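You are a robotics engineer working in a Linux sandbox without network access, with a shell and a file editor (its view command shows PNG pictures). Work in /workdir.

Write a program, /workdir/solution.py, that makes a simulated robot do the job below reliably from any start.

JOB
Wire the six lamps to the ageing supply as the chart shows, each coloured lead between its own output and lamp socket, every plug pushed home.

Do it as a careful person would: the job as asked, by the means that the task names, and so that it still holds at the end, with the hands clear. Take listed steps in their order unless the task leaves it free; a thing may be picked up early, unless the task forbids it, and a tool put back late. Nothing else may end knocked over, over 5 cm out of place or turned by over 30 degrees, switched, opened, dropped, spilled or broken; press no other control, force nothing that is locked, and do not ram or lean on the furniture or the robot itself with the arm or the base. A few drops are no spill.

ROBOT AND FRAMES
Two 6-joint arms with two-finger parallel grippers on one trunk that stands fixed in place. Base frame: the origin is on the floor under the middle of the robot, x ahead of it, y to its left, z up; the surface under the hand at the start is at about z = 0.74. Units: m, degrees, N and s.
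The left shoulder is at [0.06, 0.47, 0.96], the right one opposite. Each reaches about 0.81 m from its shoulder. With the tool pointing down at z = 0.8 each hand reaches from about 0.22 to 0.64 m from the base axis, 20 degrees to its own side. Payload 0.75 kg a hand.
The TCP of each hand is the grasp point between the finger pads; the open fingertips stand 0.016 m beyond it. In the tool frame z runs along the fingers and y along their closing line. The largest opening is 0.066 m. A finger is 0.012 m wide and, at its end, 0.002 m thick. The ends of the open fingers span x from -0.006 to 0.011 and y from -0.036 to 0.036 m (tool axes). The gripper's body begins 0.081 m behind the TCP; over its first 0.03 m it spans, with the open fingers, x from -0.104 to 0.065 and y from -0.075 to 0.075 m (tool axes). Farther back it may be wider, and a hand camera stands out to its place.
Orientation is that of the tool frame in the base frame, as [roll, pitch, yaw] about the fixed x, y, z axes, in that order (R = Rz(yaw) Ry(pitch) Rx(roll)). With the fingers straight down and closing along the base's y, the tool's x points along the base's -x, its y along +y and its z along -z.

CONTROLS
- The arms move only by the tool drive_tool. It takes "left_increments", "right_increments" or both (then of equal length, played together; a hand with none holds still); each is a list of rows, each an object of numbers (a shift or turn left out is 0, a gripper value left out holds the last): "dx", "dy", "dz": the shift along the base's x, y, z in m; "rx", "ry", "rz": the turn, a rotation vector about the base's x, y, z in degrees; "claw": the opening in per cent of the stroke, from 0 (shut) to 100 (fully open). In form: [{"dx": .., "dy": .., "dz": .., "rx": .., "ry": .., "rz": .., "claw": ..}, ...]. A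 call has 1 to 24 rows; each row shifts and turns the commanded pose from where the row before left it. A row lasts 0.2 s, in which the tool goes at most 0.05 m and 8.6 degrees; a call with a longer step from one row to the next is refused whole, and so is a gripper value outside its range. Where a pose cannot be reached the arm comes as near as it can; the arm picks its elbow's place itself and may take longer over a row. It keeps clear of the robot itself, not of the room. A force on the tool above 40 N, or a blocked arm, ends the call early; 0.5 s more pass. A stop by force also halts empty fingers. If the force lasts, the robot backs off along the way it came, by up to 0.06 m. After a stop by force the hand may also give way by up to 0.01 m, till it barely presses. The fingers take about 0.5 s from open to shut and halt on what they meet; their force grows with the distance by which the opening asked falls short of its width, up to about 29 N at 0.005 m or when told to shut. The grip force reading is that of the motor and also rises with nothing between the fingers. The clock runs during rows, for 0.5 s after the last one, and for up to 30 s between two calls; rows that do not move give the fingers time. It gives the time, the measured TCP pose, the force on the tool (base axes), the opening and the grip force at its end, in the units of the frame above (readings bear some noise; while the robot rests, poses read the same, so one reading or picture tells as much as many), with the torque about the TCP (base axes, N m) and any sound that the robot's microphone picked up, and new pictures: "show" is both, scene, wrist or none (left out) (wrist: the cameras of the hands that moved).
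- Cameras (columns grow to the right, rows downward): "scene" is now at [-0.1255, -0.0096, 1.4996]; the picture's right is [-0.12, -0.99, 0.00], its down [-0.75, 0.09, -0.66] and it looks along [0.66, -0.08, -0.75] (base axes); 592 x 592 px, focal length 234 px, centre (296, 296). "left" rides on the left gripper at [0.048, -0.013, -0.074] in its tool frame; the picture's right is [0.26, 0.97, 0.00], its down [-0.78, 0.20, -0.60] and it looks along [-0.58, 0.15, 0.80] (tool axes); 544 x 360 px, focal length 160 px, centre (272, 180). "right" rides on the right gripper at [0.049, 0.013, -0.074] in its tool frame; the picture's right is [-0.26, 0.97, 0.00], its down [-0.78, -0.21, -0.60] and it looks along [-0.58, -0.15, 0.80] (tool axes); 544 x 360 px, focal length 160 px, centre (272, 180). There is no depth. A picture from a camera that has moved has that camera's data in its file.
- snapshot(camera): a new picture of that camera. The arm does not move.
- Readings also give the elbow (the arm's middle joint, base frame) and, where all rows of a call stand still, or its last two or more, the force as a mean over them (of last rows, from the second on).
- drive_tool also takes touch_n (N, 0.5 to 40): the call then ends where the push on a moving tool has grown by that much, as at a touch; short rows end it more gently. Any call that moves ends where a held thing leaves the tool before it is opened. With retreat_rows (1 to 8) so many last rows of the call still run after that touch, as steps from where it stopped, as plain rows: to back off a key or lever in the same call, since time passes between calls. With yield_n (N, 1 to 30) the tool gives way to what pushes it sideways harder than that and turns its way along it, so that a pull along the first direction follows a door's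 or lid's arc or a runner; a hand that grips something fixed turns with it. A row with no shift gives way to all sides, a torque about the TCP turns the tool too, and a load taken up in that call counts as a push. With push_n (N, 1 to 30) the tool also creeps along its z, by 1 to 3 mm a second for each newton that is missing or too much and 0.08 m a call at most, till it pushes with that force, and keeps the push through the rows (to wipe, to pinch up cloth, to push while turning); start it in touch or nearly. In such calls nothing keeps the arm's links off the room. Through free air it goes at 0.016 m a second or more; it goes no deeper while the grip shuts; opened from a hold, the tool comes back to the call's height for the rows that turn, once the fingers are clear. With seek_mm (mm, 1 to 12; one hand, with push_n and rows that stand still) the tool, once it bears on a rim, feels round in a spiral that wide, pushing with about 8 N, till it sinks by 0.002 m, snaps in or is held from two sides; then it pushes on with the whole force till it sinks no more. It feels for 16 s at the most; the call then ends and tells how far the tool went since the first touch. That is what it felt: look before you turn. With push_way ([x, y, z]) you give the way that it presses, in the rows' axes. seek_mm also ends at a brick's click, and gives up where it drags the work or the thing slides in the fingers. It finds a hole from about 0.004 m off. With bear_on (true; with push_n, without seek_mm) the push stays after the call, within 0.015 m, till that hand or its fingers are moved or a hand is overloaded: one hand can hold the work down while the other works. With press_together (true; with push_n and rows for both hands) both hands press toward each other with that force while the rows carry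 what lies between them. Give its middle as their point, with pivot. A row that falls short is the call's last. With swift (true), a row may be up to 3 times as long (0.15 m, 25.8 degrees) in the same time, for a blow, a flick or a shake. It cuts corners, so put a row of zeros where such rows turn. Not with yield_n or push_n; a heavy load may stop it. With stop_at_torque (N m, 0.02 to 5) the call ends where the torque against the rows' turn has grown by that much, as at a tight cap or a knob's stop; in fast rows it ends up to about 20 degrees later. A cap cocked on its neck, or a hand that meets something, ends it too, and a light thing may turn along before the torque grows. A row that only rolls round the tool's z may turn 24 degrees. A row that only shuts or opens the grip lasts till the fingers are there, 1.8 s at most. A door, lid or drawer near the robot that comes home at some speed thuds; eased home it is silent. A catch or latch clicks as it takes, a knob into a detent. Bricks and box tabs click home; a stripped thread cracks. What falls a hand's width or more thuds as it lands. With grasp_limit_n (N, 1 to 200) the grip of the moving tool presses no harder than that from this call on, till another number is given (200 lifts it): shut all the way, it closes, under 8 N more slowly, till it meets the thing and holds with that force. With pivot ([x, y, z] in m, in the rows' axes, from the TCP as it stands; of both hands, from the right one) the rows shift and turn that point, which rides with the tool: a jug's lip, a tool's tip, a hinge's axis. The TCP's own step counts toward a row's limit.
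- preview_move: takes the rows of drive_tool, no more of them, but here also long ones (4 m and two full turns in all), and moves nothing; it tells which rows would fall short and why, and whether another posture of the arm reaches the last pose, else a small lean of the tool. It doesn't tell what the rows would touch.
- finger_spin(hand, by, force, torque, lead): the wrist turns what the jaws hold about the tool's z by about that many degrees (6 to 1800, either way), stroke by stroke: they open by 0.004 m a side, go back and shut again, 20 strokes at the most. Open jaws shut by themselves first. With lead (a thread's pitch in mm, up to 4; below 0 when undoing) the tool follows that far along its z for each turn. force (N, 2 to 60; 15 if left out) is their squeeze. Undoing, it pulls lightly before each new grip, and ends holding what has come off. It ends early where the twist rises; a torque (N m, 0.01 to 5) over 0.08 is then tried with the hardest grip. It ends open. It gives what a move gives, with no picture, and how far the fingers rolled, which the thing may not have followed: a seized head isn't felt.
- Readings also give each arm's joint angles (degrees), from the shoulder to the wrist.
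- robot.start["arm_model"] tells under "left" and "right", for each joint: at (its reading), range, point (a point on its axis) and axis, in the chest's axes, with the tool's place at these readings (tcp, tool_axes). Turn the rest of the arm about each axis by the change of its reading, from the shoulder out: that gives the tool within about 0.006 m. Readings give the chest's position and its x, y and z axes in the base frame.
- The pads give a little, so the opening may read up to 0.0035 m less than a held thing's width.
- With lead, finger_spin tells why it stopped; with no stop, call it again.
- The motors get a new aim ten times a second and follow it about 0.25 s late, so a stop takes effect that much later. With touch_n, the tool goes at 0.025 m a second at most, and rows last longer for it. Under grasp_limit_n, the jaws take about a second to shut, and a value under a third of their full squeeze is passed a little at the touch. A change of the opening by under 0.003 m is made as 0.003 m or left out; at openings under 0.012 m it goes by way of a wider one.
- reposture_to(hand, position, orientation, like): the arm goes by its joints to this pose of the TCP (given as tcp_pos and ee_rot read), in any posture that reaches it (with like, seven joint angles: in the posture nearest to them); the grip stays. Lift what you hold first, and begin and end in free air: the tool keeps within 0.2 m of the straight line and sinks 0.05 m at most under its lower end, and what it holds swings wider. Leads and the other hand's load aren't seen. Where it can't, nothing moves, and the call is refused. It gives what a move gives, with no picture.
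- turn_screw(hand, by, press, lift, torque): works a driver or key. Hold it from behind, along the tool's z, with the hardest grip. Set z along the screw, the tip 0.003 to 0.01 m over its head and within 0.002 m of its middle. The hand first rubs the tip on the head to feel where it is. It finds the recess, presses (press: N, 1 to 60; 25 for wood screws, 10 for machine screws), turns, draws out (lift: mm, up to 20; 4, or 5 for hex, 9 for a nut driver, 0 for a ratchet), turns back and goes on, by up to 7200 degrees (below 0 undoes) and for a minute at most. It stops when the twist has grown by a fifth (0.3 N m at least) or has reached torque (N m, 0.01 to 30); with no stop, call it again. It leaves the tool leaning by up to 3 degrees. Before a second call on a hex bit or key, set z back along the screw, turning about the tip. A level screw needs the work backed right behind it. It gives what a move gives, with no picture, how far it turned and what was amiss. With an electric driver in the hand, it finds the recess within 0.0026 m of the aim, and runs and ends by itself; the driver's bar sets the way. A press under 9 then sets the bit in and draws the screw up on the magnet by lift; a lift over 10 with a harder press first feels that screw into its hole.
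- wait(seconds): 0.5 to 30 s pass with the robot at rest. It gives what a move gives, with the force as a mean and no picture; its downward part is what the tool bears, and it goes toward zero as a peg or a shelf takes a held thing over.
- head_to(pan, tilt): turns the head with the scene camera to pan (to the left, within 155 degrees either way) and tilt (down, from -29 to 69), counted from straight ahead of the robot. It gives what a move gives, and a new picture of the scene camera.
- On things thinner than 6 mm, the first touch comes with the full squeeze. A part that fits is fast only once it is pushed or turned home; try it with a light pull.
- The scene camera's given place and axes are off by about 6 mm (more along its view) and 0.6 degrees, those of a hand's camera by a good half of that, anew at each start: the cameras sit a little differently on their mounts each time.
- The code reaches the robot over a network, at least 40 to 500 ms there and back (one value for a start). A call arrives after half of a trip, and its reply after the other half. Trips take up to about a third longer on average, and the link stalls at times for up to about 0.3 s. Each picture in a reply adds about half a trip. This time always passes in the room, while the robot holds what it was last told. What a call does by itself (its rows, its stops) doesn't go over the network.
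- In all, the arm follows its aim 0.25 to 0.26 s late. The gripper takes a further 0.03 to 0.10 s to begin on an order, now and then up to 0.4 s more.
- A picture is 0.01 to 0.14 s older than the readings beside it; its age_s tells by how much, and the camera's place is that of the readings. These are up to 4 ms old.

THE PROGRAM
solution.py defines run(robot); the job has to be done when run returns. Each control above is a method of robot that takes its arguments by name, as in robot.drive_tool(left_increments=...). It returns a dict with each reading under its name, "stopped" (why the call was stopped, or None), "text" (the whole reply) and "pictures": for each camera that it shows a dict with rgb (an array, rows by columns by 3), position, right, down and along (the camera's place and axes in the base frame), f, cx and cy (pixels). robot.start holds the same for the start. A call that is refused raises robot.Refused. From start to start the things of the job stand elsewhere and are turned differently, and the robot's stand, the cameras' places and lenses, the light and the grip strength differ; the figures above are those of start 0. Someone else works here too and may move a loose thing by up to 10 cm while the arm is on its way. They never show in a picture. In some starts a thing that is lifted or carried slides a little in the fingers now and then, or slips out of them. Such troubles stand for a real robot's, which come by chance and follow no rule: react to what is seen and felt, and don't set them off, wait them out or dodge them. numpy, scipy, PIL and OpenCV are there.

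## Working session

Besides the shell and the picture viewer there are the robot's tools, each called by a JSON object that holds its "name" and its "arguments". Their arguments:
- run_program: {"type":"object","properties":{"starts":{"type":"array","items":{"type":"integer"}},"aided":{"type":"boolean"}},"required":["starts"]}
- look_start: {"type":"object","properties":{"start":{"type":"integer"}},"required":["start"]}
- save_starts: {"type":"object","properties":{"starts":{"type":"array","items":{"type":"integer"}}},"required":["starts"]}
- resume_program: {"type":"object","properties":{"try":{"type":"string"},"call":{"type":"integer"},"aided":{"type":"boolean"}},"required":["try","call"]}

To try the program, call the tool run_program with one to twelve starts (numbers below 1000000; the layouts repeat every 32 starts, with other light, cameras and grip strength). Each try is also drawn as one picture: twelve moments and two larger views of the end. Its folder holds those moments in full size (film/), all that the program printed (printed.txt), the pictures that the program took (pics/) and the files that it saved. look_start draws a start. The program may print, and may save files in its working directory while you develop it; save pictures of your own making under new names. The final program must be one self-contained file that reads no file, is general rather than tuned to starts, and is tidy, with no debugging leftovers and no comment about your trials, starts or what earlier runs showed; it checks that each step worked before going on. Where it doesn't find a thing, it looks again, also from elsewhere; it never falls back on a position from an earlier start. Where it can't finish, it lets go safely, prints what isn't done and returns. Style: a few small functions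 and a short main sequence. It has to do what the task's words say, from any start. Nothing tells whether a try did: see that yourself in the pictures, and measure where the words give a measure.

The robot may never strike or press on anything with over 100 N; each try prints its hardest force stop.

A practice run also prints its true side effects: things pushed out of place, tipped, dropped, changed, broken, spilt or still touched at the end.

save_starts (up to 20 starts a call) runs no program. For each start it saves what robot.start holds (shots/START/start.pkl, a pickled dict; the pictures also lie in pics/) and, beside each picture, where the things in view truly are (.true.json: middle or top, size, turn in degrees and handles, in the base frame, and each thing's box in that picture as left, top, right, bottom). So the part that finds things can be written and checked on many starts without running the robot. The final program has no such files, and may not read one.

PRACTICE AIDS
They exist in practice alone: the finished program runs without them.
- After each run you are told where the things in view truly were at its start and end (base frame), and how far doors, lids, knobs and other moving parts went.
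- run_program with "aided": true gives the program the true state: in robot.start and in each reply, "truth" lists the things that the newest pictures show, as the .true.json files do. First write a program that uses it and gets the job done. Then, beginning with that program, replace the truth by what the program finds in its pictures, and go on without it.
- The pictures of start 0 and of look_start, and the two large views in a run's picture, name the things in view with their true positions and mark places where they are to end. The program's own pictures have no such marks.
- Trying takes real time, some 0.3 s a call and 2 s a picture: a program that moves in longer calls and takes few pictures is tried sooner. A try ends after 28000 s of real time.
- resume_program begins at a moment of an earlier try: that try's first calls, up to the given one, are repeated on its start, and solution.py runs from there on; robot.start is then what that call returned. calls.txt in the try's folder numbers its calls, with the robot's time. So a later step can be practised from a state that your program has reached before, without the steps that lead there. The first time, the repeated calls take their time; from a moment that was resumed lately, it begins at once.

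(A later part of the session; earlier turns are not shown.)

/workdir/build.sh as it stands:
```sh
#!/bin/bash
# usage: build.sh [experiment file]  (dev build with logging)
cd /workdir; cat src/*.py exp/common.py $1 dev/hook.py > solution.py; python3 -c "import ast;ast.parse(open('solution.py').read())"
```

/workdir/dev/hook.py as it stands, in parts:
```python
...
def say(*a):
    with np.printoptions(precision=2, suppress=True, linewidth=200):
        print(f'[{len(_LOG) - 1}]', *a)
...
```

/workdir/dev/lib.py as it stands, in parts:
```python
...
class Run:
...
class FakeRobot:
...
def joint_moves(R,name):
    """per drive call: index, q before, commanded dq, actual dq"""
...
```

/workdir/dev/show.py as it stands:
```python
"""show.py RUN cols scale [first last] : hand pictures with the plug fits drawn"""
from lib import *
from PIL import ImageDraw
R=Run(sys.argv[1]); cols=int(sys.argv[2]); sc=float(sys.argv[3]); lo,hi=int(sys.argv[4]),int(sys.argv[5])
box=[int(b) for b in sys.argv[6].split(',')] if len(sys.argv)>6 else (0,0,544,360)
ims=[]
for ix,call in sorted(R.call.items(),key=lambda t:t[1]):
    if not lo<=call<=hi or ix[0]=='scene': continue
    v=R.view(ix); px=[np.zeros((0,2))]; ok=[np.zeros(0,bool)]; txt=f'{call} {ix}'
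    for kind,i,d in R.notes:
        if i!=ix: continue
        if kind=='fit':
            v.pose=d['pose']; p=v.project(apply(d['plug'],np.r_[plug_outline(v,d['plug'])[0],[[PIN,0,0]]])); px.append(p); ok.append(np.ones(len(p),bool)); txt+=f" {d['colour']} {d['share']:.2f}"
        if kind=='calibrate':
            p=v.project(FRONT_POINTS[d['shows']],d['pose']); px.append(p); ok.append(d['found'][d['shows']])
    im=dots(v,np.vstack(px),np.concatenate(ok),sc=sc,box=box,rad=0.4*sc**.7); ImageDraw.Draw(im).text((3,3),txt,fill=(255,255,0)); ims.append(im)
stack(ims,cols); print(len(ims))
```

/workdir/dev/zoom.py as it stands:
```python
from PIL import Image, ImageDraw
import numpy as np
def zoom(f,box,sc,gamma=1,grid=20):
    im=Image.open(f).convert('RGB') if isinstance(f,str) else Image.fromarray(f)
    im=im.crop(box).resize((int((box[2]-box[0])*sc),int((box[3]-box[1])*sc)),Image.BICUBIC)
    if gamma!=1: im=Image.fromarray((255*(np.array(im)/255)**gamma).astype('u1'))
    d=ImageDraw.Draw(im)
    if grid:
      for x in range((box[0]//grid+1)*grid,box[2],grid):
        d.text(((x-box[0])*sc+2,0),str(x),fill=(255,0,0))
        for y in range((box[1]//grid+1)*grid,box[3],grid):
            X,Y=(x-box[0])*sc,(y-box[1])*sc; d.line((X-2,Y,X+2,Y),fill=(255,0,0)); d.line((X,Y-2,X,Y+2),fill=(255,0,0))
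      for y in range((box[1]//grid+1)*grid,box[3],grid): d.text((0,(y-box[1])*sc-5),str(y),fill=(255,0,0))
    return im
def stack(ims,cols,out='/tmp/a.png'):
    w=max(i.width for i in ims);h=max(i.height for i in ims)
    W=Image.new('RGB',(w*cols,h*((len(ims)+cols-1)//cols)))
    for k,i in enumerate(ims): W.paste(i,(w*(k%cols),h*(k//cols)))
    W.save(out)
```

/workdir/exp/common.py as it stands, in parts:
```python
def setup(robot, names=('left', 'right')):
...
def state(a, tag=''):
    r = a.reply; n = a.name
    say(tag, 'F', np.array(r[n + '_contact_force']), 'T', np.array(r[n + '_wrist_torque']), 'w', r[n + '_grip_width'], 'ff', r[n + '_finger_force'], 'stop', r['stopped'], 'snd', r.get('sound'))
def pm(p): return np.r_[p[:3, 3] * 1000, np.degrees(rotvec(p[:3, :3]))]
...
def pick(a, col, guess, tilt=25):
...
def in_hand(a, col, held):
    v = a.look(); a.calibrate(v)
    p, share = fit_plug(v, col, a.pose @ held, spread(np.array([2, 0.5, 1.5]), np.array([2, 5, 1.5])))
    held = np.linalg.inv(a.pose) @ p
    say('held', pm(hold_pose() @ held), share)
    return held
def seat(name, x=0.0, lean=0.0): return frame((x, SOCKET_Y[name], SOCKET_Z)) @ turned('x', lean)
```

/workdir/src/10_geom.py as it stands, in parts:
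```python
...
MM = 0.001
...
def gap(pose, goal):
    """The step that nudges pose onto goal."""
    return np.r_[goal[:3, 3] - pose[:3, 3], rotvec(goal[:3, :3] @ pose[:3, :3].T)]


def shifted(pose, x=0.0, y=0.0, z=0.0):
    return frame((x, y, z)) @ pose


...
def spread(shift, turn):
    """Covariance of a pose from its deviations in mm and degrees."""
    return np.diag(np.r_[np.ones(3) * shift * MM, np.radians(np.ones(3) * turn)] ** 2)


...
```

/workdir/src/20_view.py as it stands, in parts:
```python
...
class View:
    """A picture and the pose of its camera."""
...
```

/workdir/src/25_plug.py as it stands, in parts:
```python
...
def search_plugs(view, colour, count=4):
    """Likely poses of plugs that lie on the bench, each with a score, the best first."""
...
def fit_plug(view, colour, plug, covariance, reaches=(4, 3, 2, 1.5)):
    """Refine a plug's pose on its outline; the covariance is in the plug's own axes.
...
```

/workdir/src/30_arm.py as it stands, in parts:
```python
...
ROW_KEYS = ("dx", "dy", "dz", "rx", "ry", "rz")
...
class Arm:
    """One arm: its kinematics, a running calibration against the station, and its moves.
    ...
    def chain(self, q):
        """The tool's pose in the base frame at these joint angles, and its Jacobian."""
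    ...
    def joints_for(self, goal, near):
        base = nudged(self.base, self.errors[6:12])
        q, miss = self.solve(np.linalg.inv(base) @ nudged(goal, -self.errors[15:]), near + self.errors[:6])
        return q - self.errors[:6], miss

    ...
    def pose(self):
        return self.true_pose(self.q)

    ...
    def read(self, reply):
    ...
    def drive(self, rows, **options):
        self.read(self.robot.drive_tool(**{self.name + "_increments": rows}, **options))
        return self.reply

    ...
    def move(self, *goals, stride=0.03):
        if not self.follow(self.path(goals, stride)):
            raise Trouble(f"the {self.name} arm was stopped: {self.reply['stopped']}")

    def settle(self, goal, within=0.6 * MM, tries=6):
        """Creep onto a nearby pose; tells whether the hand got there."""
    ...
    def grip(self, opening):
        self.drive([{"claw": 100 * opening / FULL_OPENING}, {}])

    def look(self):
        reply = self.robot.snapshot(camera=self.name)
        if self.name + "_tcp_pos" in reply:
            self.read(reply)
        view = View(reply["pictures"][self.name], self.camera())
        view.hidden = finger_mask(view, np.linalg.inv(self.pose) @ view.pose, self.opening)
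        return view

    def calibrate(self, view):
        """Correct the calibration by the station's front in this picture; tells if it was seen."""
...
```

```bash
cd /workdir && grep -v "settle\|cal " runs/010_start0/printed.txt | sed -n '6,200p' | sed 's/ w 0.0 ff....../ /; s/snd None//; s/stop None//' | cut -c1-130 | head -64; cd dev; cat > t8.py <<'EOF'
from lib import *
R=Run(10)
seg=[d for k,i,d in R.notes if k in('begin','end')]
for (n,way,b),(_,_,e) in zip(seg[::2],seg[1::2]):
    a=Arm(FakeRobot(R),n,R.log[0][2]); lag=np.zeros(6); print(n,way)
    for i,q,c,d,m in joint_moves(R,n):
        if b<=i<e and not R.log[i][2]['stopped']:
            r=R.log[i][2]; a.read(r); J=a.chain(a.q)[1]; lag+=c-d
            F=np.array(r[n+'_mean force']); tv=-J[:3].T@F; tw=-J[3:].T@np.array(r[n+'_wrist_torque'])
            print(i,' | '.join(f'{l:5.2f} {t:6.2f}' for l,t in zip(lag,tv+tw)))
EOF
python3 t8.py
```

```text
[29] == left (1, 0, 0)
[29]  F [-16.    6.6  11.6] T [ 0.19 -0.07  0.35]  
[31] [-0.25 -3.24 -1.04 -0.37  0.08 -0.07] F [-21.    7.9  13.5] T [-0.14  0.31  0.16]  
[32] [-0.4  -3.19 -0.93  0.38  0.07 -0.54] F [-21.7  10.    9.1] T [ 0.04  0.1  -0.08]  
[33] [-0.31 -3.17 -0.98  0.07 -0.1  -0.33] F [-21.3   6.5   8.4] T [-0.22  0.45  0.14]  
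[34] [-0.55 -3.02 -0.88  0.31 -0.3  -0.41] F [-20.6   4.3   5.2] T [-0.17  0.46  0.11]  
[35] [-0.47 -3.02 -0.87  0.68 -0.35 -0.75] F [-29.2   8.9   4.8] T [0.11 0.16 0.02]  
[36] [-0.44 -2.94 -0.93  0.53 -0.65 -0.86] F [-25.9   4.3   5.6] T [-0.15  0.53  0.18]  
[37] [-0.66 -3.   -0.93  1.1  -0.55 -1.18] F [-23.9   7.6   2.1] T [ 0.    0.29 -0.17]  
[38] [-0.57 -3.12 -0.93  0.71 -0.56 -0.86] F [-19.6   3.4   3.8] T [0.1  0.15 0.36]  
[39] [-0.66 -3.11 -0.93  0.62 -0.56 -0.76] F [-17.1   2.8   5.6] T [0.02 0.16 0.24]  
[40] [-0.67 -3.45 -1.08  0.75 -0.3  -1.18] F [-12.9   3.9   2.5] T [ 0.25 -0.2   0.15]  
[41] [-0.68 -3.57 -1.19  0.09 -0.33 -0.6 ] F [-10.4   1.6   5.5] T [ 0.1  -0.05  0.37]  
[42] [-0.93 -3.97 -2.06 -0.19  0.1  -0.78] F [-6.1  3.4  3.4] T [-0.11  0.13 -0.26]  
[48] == left (0, 0, -1)
[48]  F [-0.9  0.1  6.5] T [-0.14  0.24 -0.05]  
[50] [ 0.78 -1.2  -0.16 -0.27 -0.52 -0.1 ] F [ 1.4 -0.1 11. ] T [-0.08  0.13  0.05]  
[51] [ 0.78 -1.28 -0.28 -0.15 -0.46 -0.13] F [-1.4  3.3 18.2] T [-0.02  0.08 -0.24]  
[52] [ 0.99 -1.37 -0.46 -0.34 -0.54  0.1 ] F [-5.9  2.7 26.7] T [0.04 0.08 0.03]  
[53] [ 1.17 -1.24 -0.59 -0.14 -0.39  0.12] F [-9.   6.8 32.8] T [ 0.15 -0.28 -0.07]  
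[54] [ 1.3  -0.96 -0.26  0.2  -0.33  0.22] F [-8.2  6.4 18.1] T [-0.02  0.27 -0.19] w 0.002 ff 5.8 stop stopped in row 3 (left han
[64] == left (1, 0, 0)
[64]  F [-6.7  6.   5.2] T [ 0.19 -0.06  0.17] top None 
[66] [-0.68 -1.37 -0.36 -0.19  0.08 -0.43] F [-6.5  5.1  4.1] T [ 0.15 -0.02  0.05] w 0.0002 ff 0.8  
[67] [-0.59 -1.45 -0.38 -0.21  0.12 -0.52] F [-6.   1.1  3.5] T [0.03 0.15 0.23] w 0.0005 ff 1.1  
[68] [-0.57 -1.47 -0.42 -0.16 -0.1  -0.57] F [-8.2  2.2  2.7] T [0.08 0.13 0.21] w 0.0005 ff 1.5  
[69] [-0.55 -1.17 -0.54  0.29 -0.13 -0.94] F [-13.1   5.9   2.6] T [-0.1   0.09 -0.27] w 0.0002 ff 0.1  
[70] [-0.58 -1.15 -0.52  0.35 -0.15 -0.89] F [-14.6   5.5   1.2] T [-0.23  0.27 -0.16] w 0.0002 ff 0.4  
[71] [-0.55 -1.04 -0.5   0.59 -0.24 -0.91] F [-17.3   7.6  -0.1] T [-0.28  0.27 -0.11] w 0.0002 ff 1.1  
[72] [-0.54 -1.17 -0.51  0.66 -0.27 -0.96] F [-17.7   7.7   1.8] T [ 0.01  0.13 -0.19] w 0.0002 ff 0.7  
[73] [-0.45 -1.35 -0.51  0.55 -0.17 -0.83] F [-16.8   8.3   4.5] T [ 0.02  0.07 -0.16] w 0.0002 ff 0.4  
[74] [-0.44 -1.54 -0.54  0.08 -0.15 -0.2 ] F [-14.3   6.4   5.9] T [-0.13  0.26  0.04] w 0.0002 ff 0.8  
[75] [-0.7  -2.08 -0.63  0.13 -0.04 -0.29] F [-9.3  4.8  4.7] T [-0.07  0.21  0.11] w 0.0007 ff 2.4  
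[76] [-0.78 -2.23 -1.02  0.15  0.2  -0.67] F [-6.   2.7  3.3] T [ 0.31 -0.06  0.19] w 0.0003 ff 0.8  
[77] [-0.84 -2.48 -1.02 -0.37  0.02 -0.2 ] F [ 1.7 -2.2  1.2] T [0.12 0.02 0.22] top None 
[83] == left (0, 0, -1)
[83]  F [-2.   1.4  3.6] T [ 0.09 -0.08  0.25] top None 
[85] [ 2.21 -1.32 -0.08 -0.34 -0.32  0.17] F [-5.2  7.  12. ] T [ 0.05 -0.07 -0.06] top None 
[86] [ 2.5  -1.67 -0.35 -0.62 -0.43  0.27] F [-7.6  8.8 22.4] T [-0.06  0.31 -0.12] w 0.0003 ff 1.3  
[87] [ 2.57 -1.83 -0.54 -0.45 -0.37  0.32] F [-12.2  13.   30.5] T [-0.02  0.25 -0.11] w 0.0003 ff 0.7  
[88] [ 2.86 -2.47  0.15 -0.53 -0.34  0.42] F [ 1.3 -1.6  1. ] T [-0.05  0.08  0.06] top stopped in row 3 (left hand): the force on
[97] == right (0, 0, -1)
[97]  F [-3.9 -2.1  6.9] T [-0.14  0.23 -0.13]  
[99] [ 2.21 -0.12 -0.54  0.21 -0.43 -0.2 ] F [-7.3 -3.5 10.5] T [ 0.1  -0.22  0.13]  
[100] [ 2.51 -0.29 -1.29  0.03 -0.34 -0.16] F [-8.6 -3.1 18.2] T [ 0.09 -0.16  0.13]  
[101] [ 2.52 -0.09 -1.53 -0.01 -0.38 -0.1 ] F [-8.  -1.9 25.8] T [-0.24  0.32 -0.07]  
[102] [ 2.68 -0.15 -1.81 -0.09 -0.24 -0.32] F [-11.3  -4.4  30. ] T [ 0.18 -0.04  0.04]  
[103] [ 2.82 -0.25 -2.41 -0.03 -0.2  -0.48] F [-9.3 -2.9 35.7] T [-0.17  0.3  -0.03]  
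[104] [ 3.58  0.12 -0.69 -0.03 -0.23 -0.49] F [-2.1  0.2  6.6] T [-0.06  0.19 -0.11] stop stopped in row 2 (right hand): the force
[114] == right (1, 0, 0)
[114]  F [-10.3  -6.3   7.4] T [-0.2  -0.21 -0.15]  
[116] [-0.82  1.31 -0.93  0.16  0.1   0.4 ] F [-13.3  -5.8   7.8] T [-0.02  0.04  0.02]  
[117] [-0.48  1.58 -1.19  0.26  0.23 -0.03] F [-19.3  -8.6  11.3] T [0.18 0.44 0.08]  
[118] [-0.58  1.56 -1.27  0.02 -0.09  0.27] F [-18.2  -6.    8.7] T [0.16 0.44 0.09]  
[119] [-0.78  1.58 -1.12 -0.67 -0.14  0.27] F [-18.7  -5.8   4.4] T [-0.1   0.17  0.1 ]  
[120] [-0.61  1.66 -1.27 -0.25 -0.15 -0.25] F [-25.   -7.1   7.8] T [0.27 0.56 0.14]  
[121] [-0.56  1.69 -1.19 -0.45 -0.32 -0.16] F [-31.3 -11.7   9.4] T [0.05 0.46 0.33]  
[122] [-0.61  1.71 -1.26 -0.48 -0.44 -0.13] F [-24.4  -6.8   8.2] T [0.18 0.54 0.14]  
[123] [-0.52  1.8  -1.16 -0.47 -0.45 -0.13] F [-24.6  -8.6  10.3] T [-0.16  0.17 -0.24]  
[124] [-0.52  1.89 -1.17 -0.56 -0.49  0.1 ] F [-21.6  -7.6  10.4] T [-0.17  0.02 -0.26]  
[125] [-0.63  1.98 -1.3  -0.35 -0.35  0.06] F [-19.   -8.3   9.9] T [-0.24 -0.11 -0.22]  
[126] [-1.1   2.57 -1.38  0.03 -0.02  0.05] F [-15.1  -6.9  10.3] T [-0.16 -0.12 -0.24]  
[127] [-1.    3.23 -1.67  0.    0.19  0.2 ] F [-8.9 -5.8  6.1] T [-0.17 -0.15 -0.15]  
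[133] == right (0, 0, -1)
left (1, 0, 0)
31 -0.41  -1.15 | -0.29   2.41 | -0.22  -4.60 |  0.12  -1.05 |  0.17  -0.50 | -0.69  -0.22
32 -0.88  -1.23 | -0.51   0.64 | -0.36  -6.02 | -0.69  -0.96 |  0.22  -0.46 |  0.51   0.08
33 -1.27  -2.58 | -0.74   0.42 | -0.64  -5.63 | -0.46  -1.27 |  0.43   0.41 | -0.48  -0.26
34 -1.74  -2.88 | -0.96  -1.51 | -0.93  -6.92 | -0.47  -1.44 |  0.43   0.76 | -0.70  -0.20
35 -2.14  -2.71 | -1.19  -2.69 | -1.12  -9.38 | -0.78  -1.58 |  0.64   0.34 | -0.31   0.06
36 -2.50  -4.20 | -1.41  -2.67 | -1.54  -8.48 |  0.13  -1.74 |  0.86   1.36 | -1.59  -0.24
37 -2.19  -2.81 | -1.20  -3.50 | -1.26  -8.92 | -0.15  -1.44 |  0.46   0.83 | -0.38   0.12
38 -1.80  -2.93 | -0.99  -1.36 | -1.08  -5.93 |  0.35  -1.25 |  0.23   0.51 | -0.97  -0.19
39 -1.42  -2.52 | -0.77  -0.33 | -0.91  -4.83 |  0.73  -1.02 | -0.06   0.37 | -1.09  -0.16
40 -0.94  -1.83 | -0.50  -0.29 | -0.68  -3.63 |  0.82  -0.53 |  0.06  -0.04 | -0.32   0.07
41 -0.55  -1.60 | -0.30   0.96 | -0.52  -1.97 |  1.42  -0.54 | -0.20  -0.06 | -1.40  -0.19
42 -0.01  -0.23 | -0.08   0.31 | -0.30  -1.43 |  1.52  -0.12 |  0.13   0.04 | -1.10   0.11
left (0, 0, -1)
50  0.04  -0.17 |  0.65   5.02 |  0.02   2.93 |  1.02   0.44 | -0.40  -0.99 | -0.74  -0.09
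51  0.02   0.47 |  1.30   7.20 |  0.22   2.69 |  1.09   0.62 | -0.75  -1.85 | -0.40   0.16
52 -0.00   0.38 |  1.90  10.94 |  0.40   3.60 |  1.49   0.57 | -1.22  -2.82 | -0.77   0.01
53  0.01   0.70 |  2.56  12.62 |  0.68   3.40 |  1.22   0.70 | -1.52  -3.66 | -0.05   0.15
left (1, 0, 0)
66 -0.50  -0.83 | -0.21   1.02 | -0.06  -1.31 | -0.57  -0.11 |  0.30  -0.51 |  0.37   0.06
67 -1.11  -1.97 | -0.38   0.33 | -0.20  -1.14 | -1.07  -0.42 |  0.58  -0.00 |  0.58  -0.19
68 -1.81  -2.82 | -0.57  -0.37 | -0.44  -1.61 | -0.54  -0.46 |  0.73   0.15 | -0.19  -0.14
69 -2.43  -3.33 | -0.74  -1.05 | -0.53  -3.36 | -1.44  -0.43 |  0.82   0.06 |  0.92   0.10
70 -3.11  -3.51 | -0.92  -1.74 | -0.66  -4.18 | -1.78  -0.78 |  0.89  -0.01 |  0.90  -0.11
71 -3.81  -4.24 | -1.11  -2.33 | -0.75  -5.34 | -2.13  -1.01 |  0.85  -0.13 |  1.07  -0.18
72 -3.18  -3.97 | -0.95  -2.19 | -0.58  -5.30 | -1.81  -0.70 |  0.63  -0.38 |  1.18   0.11
73 -2.52  -3.11 | -0.79  -0.50 | -0.37  -4.44 | -1.72  -0.54 |  0.44  -0.61 |  1.27   0.11
74 -1.95  -2.76 | -0.65   1.10 | -0.25  -2.58 | -0.69  -0.64 |  0.15  -0.23 | -0.20  -0.19
75 -1.33  -1.85 | -0.50   0.89 | -0.00  -1.82 | -0.89  -0.50 | -0.03  -0.26 |  0.41  -0.18
76 -0.55  -0.61 | -0.31   0.35 |  0.16  -1.46 | -1.52  -0.09 |  0.14  -0.69 |  1.67   0.08
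77  0.02  -0.54 | -0.14   1.43 |  0.09   1.12 |  0.53   0.01 |  0.04   0.17 | -0.68  -0.09
left (0, 0, -1)
85  0.00   0.61 |  0.79   4.91 |  0.23   0.71 |  0.20   0.21 | -0.13  -0.97 | -0.03   0.09
86 -0.00   0.01 |  1.54   9.91 |  0.39   2.29 |  1.48   0.25 | -0.26  -1.07 | -1.15  -0.04
87 -0.04   0.07 |  2.32  14.05 |  0.75   3.48 |  1.08   0.46 | -0.51  -1.64 | -0.37  -0.00
right (0, 0, -1)
99  0.07   0.37 |  0.45   3.24 |  0.33  -0.62 | -0.61   0.13 |  0.06  -0.62 |  0.77   0.09
100  0.05   0.16 |  0.90   5.77 |  0.64   0.15 | -0.32   0.15 |  0.06  -0.59 |  0.67   0.09
101  0.01  -0.00 |  1.49   9.16 |  0.77   2.35 |  0.01   0.16 |  0.28  -0.38 |  0.49   0.01
102 -0.02   0.05 |  2.02  10.34 |  1.09   1.70 |  0.02   0.08 |  0.16  -0.49 |  0.38  -0.02
103  0.01   0.13 |  2.53  12.93 |  1.28   3.51 |  0.10   0.26 |  0.36  -0.34 |  0.26   0.03
right (1, 0, 0)
116 -0.47  -1.00 | -0.31   1.77 |  0.01  -2.81 | -1.32  -0.17 |  0.57   0.29 |  1.38   0.02
117 -1.04  -1.57 | -0.62   1.57 |  0.04  -4.30 | -3.02  -0.47 |  0.84   0.84 |  2.47  -0.17
118 -1.56  -2.46 | -0.83   1.17 | -0.29  -4.33 | -1.62  -0.44 |  1.06   1.20 |  1.37  -0.15
119 -2.25  -3.20 | -1.04  -1.15 | -0.28  -5.52 | -5.25  -0.30 |  1.10   1.29 |  5.15   0.09
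120 -2.77  -3.86 | -1.30  -0.67 | -0.50  -6.77 | -4.47  -0.69 |  1.30   1.92 |  3.55  -0.21
121 -3.31  -4.95 | -1.52  -0.93 | -0.69  -8.99 | -4.50  -0.56 |  1.52   2.21 |  3.63   0.09
122 -2.86  -4.34 | -1.32  -0.81 | -0.57  -7.15 | -3.77  -0.67 |  1.00   2.06 |  3.09  -0.15
123 -2.38  -3.63 | -1.10   0.27 | -0.39  -6.50 | -3.61  -0.60 |  0.59   1.21 |  3.08  -0.11
124 -1.86  -3.06 | -0.89   2.04 | -0.23  -4.71 | -3.12  -0.43 |  0.27   0.74 |  3.00  -0.08
125 -1.33  -2.12 | -0.67   1.86 | -0.07  -4.56 | -2.70  -0.31 |  0.03   0.36 |  2.56   0.02
126 -0.79  -1.33 | -0.41   2.14 |  0.11  -3.10 | -2.53  -0.26 |  0.04   0.09 |  2.25  -0.04
127 -0.28  -0.56 | -0.27   1.74 |  0.50  -1.62 | -3.69  -0.08 | -0.09  -0.16 |  3.63   0.04
right (0, 0, -1)
135 -0.13   0.34 |  0.64   3.87 |  0.33  -0.23 | -1.11   0.02 | -0.50  -0.45 |  0.89   0.08
136 -0.15   0.36 |  1.30   7.72 |  0.52   0.96 | -0.57   0.03 | -0.94  -1.29 |  0.28  -0.01
137 -0.13   0.22 |  2.00  10.31 |  0.69   1.69 | -0.14   0.18 | -1.33  -1.79 | -0.01   0.08
138 -0.09   0.34 |  2.72  14.30 |  0.82   2.81 |  0.57   0.22 | -1.70  -2.47 | -0.53   0.03
```

```bash
cd /workdir && cat >> exp/common.py <<'EOF'

STIFF = np.array([60, 290, 250, 35, 110, 30.])
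def row_of(step):
    return dict(zip(ROW_KEYS, np.r_[step[:3], np.degrees(step[3:])].tolist()))
def push(a, S, held, top=24, log=True):
    inv = np.linalg.inv(held)
    def rel(): return np.linalg.inv(S) @ a.pose @ held
    aim = a.chain(a.q + a.lag)[0]
    f = 0; x = rel()[0, 3]
    for k in range(22):
        q = a.joints_for(shifted(S, x + 0.002) @ inv, a.q)[0]
        way = np.sign(a.joints_for(shifted(S, x + 0.01) @ inv, a.q)[0] - q)
        J = a.chain(q)[1]
        lever = np.cross(held[:3, 3] @ a.pose[:3, :3].T, [1, 0, 0])
        new = a.chain(q + way * a.friction + J.T @ np.r_[1, 0, 0, lever] * f / STIFF)[0]
        a.drive([row_of(gap(aim, new)), {}]); aim = new
        if log: state(a, (f, np.round(pm(rel()), 1)))
        if a.reply['stopped']: break
        if f >= top and rel()[0, 3] - x < 0.0003: break
        if rel()[0, 3] - x < 0.001: f = min(f + 3, top)
        x = rel()[0, 3]
    new = a.chain(a.q)[0]
    a.drive([row_of(gap(aim, new) / 2)] * 2); a.lag = np.zeros(6); state(a, ('relaxed', np.round(pm(rel()), 1)))
def plug_in(a, col, guess, name, lean=0, off=(0, 0)):
    say('=========', a.name, col, name, lean, off)
    held = pick(a, col, guess)
    S = shifted(seat(name, 0, lean), 0, off[0] * MM, off[1] * MM)
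    a.move(shifted(S, -0.08, z=0.02) @ np.linalg.inv(held))
    held = in_hand(a, col, held)
    a.move(shifted(S, -0.035) @ np.linalg.inv(held))
    held = in_hand(a, col, held)
    a.move(shifted(S, -0.018) @ np.linalg.inv(held), stride=0.005); a.settle(shifted(S, -0.015) @ np.linalg.inv(held), 1.0 * MM)
    push(a, S, held)
    held = in_hand(a, col, held)
    a.grip(24 * MM); state(a)
    a.move(shifted(a.pose, x=-0.01, z=0.025))
    v = a.look(); a.calibrate(v)
    p, share = fit_plug(v, col, seat(name, 0, lean), spread(np.array([4, .3, .3]), np.array([8, 1, 1])))
    say('seated', pm(np.linalg.inv(seat(name)) @ p), share, [t['centre'] for t in a.reply.get('truth', []) if t['name'] == col + ' plug'])
    a.move(shifted(a.pose, x=-0.06, z=0.07))
def scene_plugs(robot, arms, station, col):
    for a in arms.values():
        if np.linalg.norm(gap(a.pose, a.home)[:3]) > 0.03: a.move(a.home)
    v = View(robot.snapshot(camera='scene')['pictures']['scene'], arms['left'].scene)
    return sorted([p for s, p in search_plugs(v, col) if s > 0.6 and p[0, 3] < -0.03], key=lambda p: p[0, 3])
EOF
cat > exp/e5.py <<'EOF'

def run(robot):
    arms, scene, station, r = setup(robot)
    arms['left'].scene = scene.pose
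    for n, col, name, lean, off in (('left', 'yellow', 'B', 0, (0, 0)), ('right', 'green', 'D', 0, (0, 0)), ('left', 'blue', 'C', 0, (0, 0)), ('right', 'white', 'F', 0, (0, 0)), ('left', 'yellow', '1', -15, (0, 0)), ('right', 'green', '3', 15, (0, 0))):
        plug_in(arms[n], col, scene_plugs(robot, arms, station, col)[0], name, lean, off)
EOF
./build.sh exp/e5.py
```

```text
(no output)
```

{"name": "run_program", "arguments": {"starts": [0], "aided": true}}

```text
start 0: the program ran to its end; ended at 404 s after 294 calls; force stops 6, the hardest at 40 N; side effects: none; picture: runs/011_start0/film.png
truly, at the start (base frame, m): red lead middle [0.268, -0.199, 0.743]; red plug middle [0.288, -0.057, 0.746], turned -13.0 degrees; red plug middle [0.33, -0.083, 0.746], turned -44.0 degrees; yellow lead middle [0.34, 0.19, 0.743]; yellow plug middle [0.385, 0.321, 0.746], turned -155.0 degrees; yellow plug middle [0.429, 0.297, 0.746], turned 76.0 degrees; green lead middle [0.342, -0.32, 0.743]; green plug middle [0.292, -0.447, 0.746], turned -101.0 degrees; green plug middle [0.34, -0.46, 0.746], turned 36.0 degrees; blue lead middle [0.438, 0.298, 0.743]; blue plug middle [0.381, 0.424, 0.746], turned -21.0 degrees; blue plug middle [0.429, 0.437, 0.746], turned -138.0 degrees; white lead middle [0.483, -0.359, 0.743]; white plug middle [0.417, -0.481, 0.746], turned -128.0 degrees; white plug middle [0.464, -0.496, 0.746], turned -86.0 degrees; orange lead middle [0.41, 0.059, 0.743]
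truly, at the end (base frame, m): red lead middle [0.267, -0.199, 0.743]; red plug middle [0.288, -0.057, 0.746], turned -3.0 degrees; red plug middle [0.33, -0.083, 0.746], turned -2.0 degrees; yellow lead middle [0.401, 0.045, 0.752]; yellow plug middle [0.454, 0.162, 0.746], turned -146.0 degrees; yellow plug middle [0.527, 0.074, 0.78], turned -87.0 degrees; green lead middle [0.388, -0.018, 0.75]; green plug middle [0.418, -0.14, 0.746], turned 8.0 degrees; green plug middle [0.53, -0.024, 0.779], turned -105.0 degrees; blue lead middle [0.437, 0.166, 0.754]; blue plug middle [0.493, 0.103, 0.75], turned 135.0 degrees; blue plug middle [0.427, 0.385, 0.746], turned -79.0 degrees; white lead middle [0.483, -0.359, 0.743]; white plug middle [0.417, -0.481, 0.746], turned -129.0 degrees; white plug middle [0.464, -0.496, 0.746], turned -98.0 degrees; orange lead middle [0.401, 0.052, 0.743]
 0.19 -0.21  0.04] w 0.0119 ff 29.1 stop None snd None
[276] (0, array([-10.4,  -0.6,   0.7,  -0.4,   0. ,   0.3])) F [-11.  -10.4   1.3] T [ 0.22 -0.27  0.1 ] w 0.0119 ff 29.2 stop None snd None
[277] (0, array([-8.7,  0.4, -0.5, -0.4,  0.1,  0.3])) F [-11.6 -11.5   1.8] T [ 0.17 -0.22  0.05] w 0.0119 ff 28.8 stop None snd None
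[278] (0, array([-8.3,  0.5, -0.7, -0.4,  0.2,  0.1])) F [-15.1 -13.6   4.6] T [ 0.23 -0.24  0.02] w 0.0119 ff 29.0 stop None snd None
[279] (3, array([-7. ,  0.3, -0.4, -0.6,  0.1,  0.4])) F [-9.  -5.3  2.4] T [-0.13  0.35 -0.1 ] w 0.0119 ff 28.8 stop None snd None
[280] (3, array([-5.9,  0.2, -0.8, -0.5, -0. ,  0.4])) F [-16.4 -14.    3.3] T [ 0.23 -0.1  -0.03] w 0.0119 ff 29.0 stop None snd None
[281] (3, array([-5.6,  0.2, -0.9, -0.6,  0. ,  0.3])) F [-21.  -15.3   6. ] T [ 0.17 -0.24  0.02] w 0.0119 ff 29.1 stop None snd None
[282] (6, array([-3.8,  0.2, -0.7, -0.7,  0.2,  0.2])) F [-23.1 -15.6   4.2] T [ 0.16 -0.19  0.04] w 0.0119 ff 29.3 stop None snd None
[283] (6, array([-3.3,  0.2, -0.8, -0.7,  0.3,  0. ])) F [-22.1 -14.4   6.4] T [-0.08  0.01 -0.06] w 0.0119 ff 29.3 stop None snd None
[284] (9, array([ 1. ,  0.1, -0.8, -0.7,  0. ,  0.6])) F [-22.8 -11.6   3.4] T [-0.2   0.13  0.02] w 0.0119 ff 28.6 stop None snd None
[285] (9, array([ 1.3,  0.2, -1.3, -0.8,  0.4,  0.4])) F [-30.6 -18.2   6.6] T [ 0.16 -0.22  0.01] w 0.0119 ff 28.6 stop None snd None
[286] (12, array([ 1.6, -0. , -1.3, -0.9,  0.3,  0.4])) F [-29.7 -14.    5.8] T [ 0.36 -0.05 -0.01] w 0.0119 ff 29.0 stop None snd None
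[287] (15, array([ 1.9, -0. , -1.6, -0.9,  0.3,  0.6])) F [-33.2 -14.4   6.3] T [ 0.    0.21 -0.03] w 0.0119 ff 29.3 stop None snd None
[288] (18, array([ 1.8,  0.1, -1.7, -1.2,  0.3,  0.5])) F [-2.4 -1.6  2.9] T [ 0.1  -0.28  0.04] w 0.0119 ff 29.3 stop stopped in row 2 (right hand): the force on the tool passed its limit at 40 N (the readings are from after the stop); the commanded pose is now the measured one snd None
[289] ('relaxed', array([ 0.8,  1.4, -4.9, -2.5,  2.1, -1.5])) F [-13.6 -32.   14.6] T [-0.15 -0.3  -0.22] w 0.0122 ff 28.0 stop None snd None
[290] cal right 31 136 110 True [-0.03 -0.67 -0.31] [-0.01 -0.01 -0.04]
[290] held [-0.62 -0.43  3.09 -0.2  -8.79 -1.15] 0.8333333333333334
[291]  F [ 2.   3.6 -0.1] T [-0.28  0.16 -0.03] w 0.024 ff 0.2 stop None snd None
[293] cal right 32 191 168 True [-0.9   0.11  0.04] [-0.17  0.13  0.04]
[293] seated [-2.12  0.17  0.08 10.87 -0.77 -2.68] 0.9594594594594594 [[0.53, -0.024, 0.779]]
```

```bash
cd /workdir && grep -v "settle\|cal \|\] plug\|lifted\|down F" runs/011_start0/printed.txt | sed -n '6,200p' | sed 's/ w 0.01.. ff....../ /; s/snd None//; s/stop None//; s/array//; s/T \[[^]]*\]//' | cut -c1-135 | head -150
```

```text
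[24] ========= left yellow B 0 (0, 0)
[35] shut F [ 5.3 -4.7  0.7]   
[38] held [ 1.11 -0.71  0.02  1.32 -1.22 -1.31] 0.868421052631579
[40] held [ 1.48 -1.16  0.1   1.97 -2.6  -2.12] 0.8717948717948718
[42] held [ 0.12 -0.92  0.88  2.37 -1.43 -1.18] 0.8717948717948718
[48] (0, ([-13.4,   0.7,  -0.1,   0.1,   0.1,   0.2])) F [-7.6  3.9  1.4]   
[49] (3, ([-10.3,   5. ,   0.6,   0.3,  -0. ,   0.6])) F [-4.6  2.4  2.6]   
[50] (3, ([-9.6,  3.9, -1.1,  0.3,  0.3,  0.6])) F [-14.8   6.1   4.4]   
[51] (6, ([-9.6,  3.7, -1.2,  0.2,  0.6,  0.6])) F [-18.4   6.5   3.4]   
[52] (9, ([-9.4,  3.9, -1.3,  0.2,  0.6,  0.7])) F [-21.    5.1   6.2]   
[53] (12, ([-9.2,  3.7, -1.5,  0.2,  0.6,  0.8])) F [-26.    5.3   8.8]   
[54] (15, ([-9.2,  3.8, -1.5,  0.4,  0.7,  0.5])) F [-30.7   6.2   6.2]   
[55] (18, ([-9.2,  3.7, -1.5,  0.4,  0.7,  0.4])) F [-33.8   6.3   7.3]   
[56] (21, ([-9. ,  3.7, -1.6,  0.5,  0.7,  0.3])) F [-37.7   7.    6. ]   
[57] (24, ([-8.6,  2.9, -2.1,  0.6,  0.8,  0.3])) F [-0.1 -0.5  0. ]  stop stopped in row 2 (left hand): the force on the tool passed i
[58] ('relaxed', ([-40.7, -25.8, -13.8,   1.4,   4.1,  -2.4])) F [1.5 0.  2.3]   
[59] held [-1.8  -0.75  1.49  2.58 -2.14 -0.14] 0.9302325581395349
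[60]  F [-0.8  0.1  3.6]  w 0.024 ff 0.1  
[62] seated [-5.66  0.17  0.04 -7.41  0.   -0.12] 0.15789473684210525 [[0.489, 0.246, 0.75], [0.436, 0.3, 0.746]]
[65] ========= right green D 0 (0, 0)
[76] shut F [5.8 3.4 0.5]   
[79] held [ 1.42 -0.14 -0.41 -0.17  0.83  0.13] 0.8181818181818182
[81] held [ 1.93 -0.11 -0.73 -0.18 -2.13  0.  ] 0.8648648648648649
[83] held [ 1.13 -0.13  0.04  1.01 -3.04  0.06] 0.868421052631579
[86] (0, ([-13.1,   0.6,  -0.1,  -0.1,   0.1,  -0.1])) F [-9.9 -4.9  1.7]   
[87] (0, ([-10.7,   0.2,  -0.2,  -0.1,   0.1,  -0.1])) F [-9.1 -3.8  1.6]   
[88] (0, ([-8.8, -0.1, -1. , -0.2,  0.3,  0.1])) F [-6.3 -2.5  1.3]   
[89] (0, ([-8.8,  0. , -0.8, -0.2,  0.5, -0. ])) F [-16.3  -6.4   7.1]   
[90] (3, ([-5. , -0.1, -0.3,  0.1,  0.3, -0.1])) F [-3.6  0.9  3.2]   
[91] (3, ([-4.8, -0.2, -0.4,  0.1,  0.3,  0. ])) F [-18.   -6.2   4.5]   
[92] (6, ([-4. , -0.2, -0.7, -0.1,  0.5,  0.1])) F [-21.8  -6.9   5.7]   
[93] (9, ([-3.3, -0.2, -0.7, -0.3,  0.4,  0.1])) F [-23.2  -5.3   6.4]   
[94] (12, ([ 0.2, -0.3, -0.5, -0.3,  0.1,  0.5])) F [-18.8  -3.3  -0.3]   
[95] (12, ([ 0.8, -0.4, -1. , -0.4,  0.5,  0.6])) F [-29.2  -6.    3.7]   
[96] (15, ([ 1.3, -0.3, -1.4, -0.6,  0.6,  0.1])) F [-32.8  -7.3   5.4]   
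[97] (18, ([ 1.4, -0.4, -1.6, -0.7,  0.6,  0.5])) F [-33.5  -5.3   4.9]   
[98] (21, ([ 1.4, -0.4, -1.5, -0.7,  0.7,  0.4])) F [-4.3 -2.2  3.5]  stop stopped in row 2 (right hand): the force on the tool passed 
[99] ('relaxed', ([-21.4,  19.3,  -9.4,  -1.3,   3.5,   1.5])) F [1.2 1.4 2.6]   
[100] held [-0.74 -0.54  2.5   0.94 -6.74 -1.87] 0.7857142857142857
[101]  F [-0.7 -0.8  2.7]  w 0.024 ff 0.1  
[103] seated [0. 0. 0. 0. 0. 0.] 0.0 [[0.504, -0.258, 0.748], [0.342, -0.433, 0.746]]
[106] ========= left blue C 0 (0, 0)
[120] shut F [ 3.3 -2.5  0. ]   
[123] held [-0.01 -0.61 -2.06  0.18  1.28 -0.43] 0.8536585365853658
[125] held [ 0.15 -0.63 -1.94  0.31 -0.84 -0.4 ] 0.7441860465116279
[127] held [-0.09 -0.54 -1.69 -0.23 -0.54  0.08] 0.7857142857142857
[134] (0, ([-15.3,   1.2,  -0.7,   0.1,   0.3,   0. ])) F [-8.   5.3  2.1]   
[135] (3, ([-10.2,   3.6,   1.1,  -0.1,   0.1,   0.2])) F [-12.    6.9   3.4]   
[136] (3, ([-8.7,  0.1,  0.1, -0.2,  0.3, -0.1])) F [-13.2   7.4   1.9]   
[137] (3, ([-7.5,  0.1, -0.2, -0.2,  0.3, -0.1])) F [-14.9   8.6   4.5]   
[138] (3, ([-7.2,  0.1, -0.3, -0.1,  0.5,  0.1])) F [-17.8  10.1   5.9]   
[139] (6, ([-5.8,  0.3, -0.3,  0.2,  0.2, -0.1])) F [-18.7   8.2   4.6]   
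[140] (6, ([-5.5,  0.3, -0.3,  0.2,  0.2,  0. ])) F [-19.9   8.8   5.8]   
[141] (9, ([-5.1,  0.7,  0. ,  0.4,  0.2, -0.2])) F [-20.9   7.3   4.3]   
[142] (12, ([-1.4,  0.7, -0.1,  0.5, -0.4, -0.7])) F [-17.3   3.7   0.4]   
[143] (12, ([-0.5,  0.1, -0.4,  0.5, -0.2, -0.3])) F [-26.8   9.5   4.7]   
[144] (15, ([-0.2,  0.1, -0.4,  0.5,  0.2, -0.2])) F [-29.1   6.9   5.6]   
[145] (18, ([ 0. ,  0.2, -0.5,  0.4,  0.2, -0.1])) F [-35.1   9.9   6.5]   
[146] (21, ([-0. , -0.3, -0.1,  0.5,  0.2, -0.2])) F [ 1.3 -1.6  4.7]  stop stopped in row 2 (left hand): the force on the tool passed 
[147] ('relaxed', ([-48. , -52. ,  -7.9,   0.4,   3.2,  -4.8])) F [-0.9 -3.   4.2]   
[148] held [-0.27 -0.52 -0.63 -0.09 -4.58  0.64] 0.8913043478260869
[149]  F [ 1.1 -1.1 -0.7]  w 0.024 ff 0.1  
[151] seated [0. 0. 0. 0. 0. 0.] 0.0 [[0.488, 0.158, 0.749], [0.43, 0.433, 0.746]]
[154] ========= right white F 0 (0, 0)
[175] shut F [ 7.8 -7.4 -4.2]  w 0.0 ff 23.1  
[178] held [-0. -0. -0. -0. -0.  0.] 0.0
[181] held [ 0.57 -0.06  0.51 -0.01  3.53  0.32] 0.2222222222222222
[185] held [ 0.57 -0.06  0.51 -0.01  3.53  0.32] 0.0
[194] (0, ([-15. ,  -0. ,   0.3,   0.2,   0.3,   0.4])) F [-7.9  1.   2.5]  w 0.0 ff 22.3  
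[195] (3, ([-13.7,   0.4,   1.2,   0.2,   0.2,   0.5])) F [-7.3  1.6  3.3]  w 0.0 ff 22.7  
[196] (3, ([-9.5,  0.3,  2.9,  0.2, -0.3,  0.5])) F [-8.   0.7  2. ]  w 0.0 ff 22.0  
[197] (3, ([-5. ,  0.4,  3.4,  0.2, -0.3,  0.5])) F [-9.3  0.4  1.3]  w 0.0 ff 21.8  
[198] (3, ([-1.2,  0.3,  2.6,  0.2, -0.4,  0.5])) F [-9.  -0.6  3.2]  w 0.0 ff 22.4  
[199] (3, ([ 2.4,  0. ,  2.8,  0.2, -0.3,  0.3])) F [-9.3 -0.1  2.1]  w 0.0 ff 22.4  
[200] (3, ([ 6.1, -0.1,  3.1,  0.1, -0.4,  0.3])) F [-9.  -0.3  2.5]  w 0.0 ff 22.4  
[201] (3, ([10.3, -0. ,  2.2,  0.1, -0.3,  0.4])) F [-10.2   0.2   3.4]  w 0.0 ff 22.5  
[202] (3, ([10.6, -0.2,  1.5,  0.1,  0.4,  0.2])) F [-20.6  -0.6   9.7]  w 0.0 ff 23.3  
[203] (6, ([10.6,  0. ,  1.7,  0.1,  0.5,  0.4])) F [-17.4   0.6  10.1]  w 0.0 ff 22.6  
[204] (9, ([10.5, -0.1,  1.6,  0.2,  0.5,  0.6])) F [-26.5  -0.3  10.2]  w 0.0 ff 23.3  
[205] (12, ([10.7,  0.2,  1.5,  0.3,  0.5,  0.6])) F [-25.6   0.4  13.8]  w 0.0 ff 23.0  
[206] (15, ([10.8,  0.3,  1.4,  0.4,  0.5,  0.9])) F [-35.3   1.   13. ]  w 0.0 ff 22.7  
[207] (18, ([ 9. , -3. ,  0.6,  0.4,  1. , -0. ])) F [-5.5 -1.3  5.2]  w 0.0002 ff 0.4 stop stopped in row 2 (right hand): the force on
[208] ('relaxed', ([ -8.5,  -0.7, -10.6,   0.7,   4.6,   0.7])) F [ 4.9  0.  -2.9]  w 0.0 ff 0.1  
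[209] held [ 0.57 -0.06  0.51 -0.01  3.53  0.32] 0.0
[210]  F [-2.8 -0.2  0.3]  w 0.024 ff 0.1  
[212] seated [-2.29 -0.06  0.01  2.04 -0.02  0.01] 0.13793103448275862 [[0.417, -0.481, 0.746], [0.464, -0.496, 0.746]]
[215] ========= left yellow 1 -15 (0, 0)
[225] shut F [ 2.9 -3.9  9.2]   
[228] held [ 0.06 -0.31  0.37  0.35  0.56 -0.23] 0.8974358974358975
[230] held [ 0.14 -0.49  0.    0.44  0.45 -0.13] 0.8974358974358975
[232] held [ 0.4  -0.86 -0.08  1.17 -0.89 -1.11] 0.8717948717948718
[235] (0, ([-12.5,   0.1,  -0.2,   0. ,   0.4,   0.3])) F [-8.9  7.6  3.1]   
[236] (0, ([-10.1,   0. ,   0.1,   0.1,   0.4,   0.2])) F [-9.2  8.4  1.5]   
[237] (0, ([-8.6, -0.9, -0.8,  0.1,  0.4,  0.1])) F [-9.8  7.8  3.1]   
[238] (0, ([-8.3, -1. , -0.8,  0.2,  0.6,  0.2])) F [-11.4   9.5   4. ]   
[239] (3, ([-5.8, -0.8, -0.6, -0. ,  0.1,  0.1])) F [-5.1  0.4  3.7]   
[240] (3, ([-5.6, -0.7, -0.7, -0. ,  0.1,  0.1])) F [-17.5  10.    6.2]   
[241] (6, ([-4.5, -0.7, -0.7,  0.1,  0.2, -0.3])) F [-13.6   4.5   3.8]   
[242] (6, ([-4. , -0.8, -0.8,  0. ,  0.2, -0.2])) F [-19.7  10.2   5.2]   
[243] (9, ([-3.1, -0.4, -0.9,  0.2,  0.3, -0.1])) F [-21.5   9.9   4.6]   
[244] (12, ([ 1.3, -0.1, -0.7,  0.4,  0.1, -0.6])) F [-21.1   6.2   2.2]   
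[245] (12, ([ 1.6, -0.1, -1.3,  0.5,  0.5, -0.2])) F [-30.5  13.4   5.7]   
[246] (15, ([ 1.8,  0. , -1.7,  0.5,  0.5, -0.2])) F [-28.    8.9   6.2]   
[247] (18, ([ 1.1, -1. , -1.7,  0.5,  0.6, -0.3])) F [-1.7  0.9  2.6]  stop stopped in row 2 (left hand): the force on the tool passed 
[248] ('relaxed', ([ 0.7, -2.1, -1.9,  1. ,  1.9,  1.1])) F [-3.2 20.   8.9]   
[249] held [-0.32 -0.8   1.27  1.98 -3.68 -0.76] 0.8837209302325582
[250]  F [-1.9 11.9  1.3]  w 0.0248 ff 3.4  
[252] seated [ -1.36  -0.03   0.02 -17.35  -0.02   0.03] 0.16666666666666666 [[0.446, 0.16, 0.747], [0.528, 0.071, 0.781]]
[255] ========= right green 3 15 (0, 0)
[265] shut F [-2.9  0.8  8.3]   
[268] held [ 1.39 -0.09 -0.52 -0.25  0.16  0.64] 0.8529411764705882
[270] held [ 1.3  -0.04 -0.95 -1.32 -0.39  0.43] 0.7837837837837838
[272] held [ 1.09  0.04 -0.78 -0.9  -0.62  0.48] 0.868421052631579
[275] (0, ([-12.9,  -0.2,   0.3,  -0.3,   0. ,   0.3])) F [-11.2 -11.3   2.7]   
[276] (0, ([-10.4,  -0.6,   0.7,  -0.4,   0. ,   0.3])) F [-11.  -10.4   1.3]   
[277] (0, ([-8.7,  0.4, -0.5, -0.4,  0.1,  0.3])) F [-11.6 -11.5   1.8]   
[278] (0, ([-8.3,  0.5, -0.7, -0.4,  0.2,  0.1])) F [-15.1 -13.6   4.6]   
[279] (3, ([-7. ,  0.3, -0.4, -0.6,  0.1,  0.4])) F [-9.  -5.3  2.4]   
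[280] (3, ([-5.9,  0.2, -0.8, -0.5, -0. ,  0.4])) F [-16.4 -14.    3.3]   
[281] (3, ([-5.6,  0.2, -0.9, -0.6,  0. ,  0.3])) F [-21.  -15.3   6. ]   
[282] (6, ([-3.8,  0.2, -0.7, -0.7,  0.2,  0.2])) F [-23.1 -15.6   4.2]   
[283] (6, ([-3.3,  0.2, -0.8, -0.7,  0.3,  0. ])) F [-22.1 -14.4   6.4]   
[284] (9, ([ 1. ,  0.1, -0.8, -0.7,  0. ,  0.6])) F [-22.8 -11.6   3.4]   
[285] (9, ([ 1.3,  0.2, -1.3, -0.8,  0.4,  0.4])) F [-30.6 -18.2   6.6]   
[286] (12, ([ 1.6, -0. , -1.3, -0.9,  0.3,  0.4])) F [-29.7 -14.    5.8]   
[287] (15, ([ 1.9, -0. , -1.6, -0.9,  0.3,  0.6])) F [-33.2 -14.4   6.3]   
[288] (18, ([ 1.8,  0.1, -1.7, -1.2,  0.3,  0.5])) F [-2.4 -1.6  2.9]  stop stopped in row 2 (right hand): the force on the tool passed
[289] ('relaxed', ([ 0.8,  1.4, -4.9, -2.5,  2.1, -1.5])) F [-13.6 -32.   14.6]   
[290] held [-0.62 -0.43  3.09 -0.2  -8.79 -1.15] 0.8333333333333334
[291]  F [ 2.   3.6 -0.1]  w 0.024 ff 0.2  
[293] seated [-2.12  0.17  0.08 10.87 -0.77 -2.68] 0.9594594594594594 [[0.53, -0.024, 0.779]]
```

```bash
cd /workdir && awk -F'[][]' '$2>=154 && $2<=176' runs/011_start0/printed.txt | cut -c1-150; cd dev;  python3 show.py 11 3 1.15 154 178
```

```text
[154] ========= right white F 0 (0, 0)
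[157] cal right 15 0 0 False [0. 0. 0.] [0. 0. 0.]
[157] plug [-305.99 -608.97    6.5    -0.      0.    -22.5 ] 0.0
[159] settle [ -4.73  22.89 -14.44   0.12  -0.42  29.85]
[160] settle [ -4.6   22.77 -14.36   0.13  -0.44  29.82]
[161] settle [ -4.32  23.02 -14.12  -0.09  -0.25  30.12]
[162] settle [ -4.11  22.94 -14.02   0.02  -0.37  29.7 ]
[163] settle [ -4.01  22.76 -14.01   0.01  -0.38  29.7 ]
[164] settle [ -3.81  22.63 -13.93   0.01  -0.39  29.71]
[165] cal right 16 0 0 False [0. 0. 0.] [0. 0. 0.]
[165] plug [-348.74 -579.5     6.5     0.      0.     30.  ] 0.0
[168] settle [-174.56   89.79    1.61   -0.13   -9.58 -125.18]
[169] settle [-172.02   89.1     1.91    0.13   -8.78 -124.22]
[170] settle [-166.47   88.24    1.94   -0.21   -7.59 -122.47]
[171] settle [-163.52   87.82    2.38   -0.05   -6.9  -121.48]
[172] settle [-159.09   87.63    2.37    0.66   -5.82 -119.76]
[173] settle [-153.86   87.31    2.76    0.56   -4.88 -118.16]
[173] down F [ 9.9 -7.1 -2.7] T [0.19 0.17 0.02] w 0.0281 ff 0.5 stop None snd None
[174] cal right 17 26 25 True [0.75 0.2  0.19] [ 0.05 -0.01 -0.11]
[174] plug [-278.19 -645.46    5.6    -0.49   -1.41  -26.27] 0.19047619047619047
[175] shut F [ 7.8 -7.4 -4.2] T [0.12 0.29 0.06] w 0.0 ff 23.1 stop None snd None
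5
```

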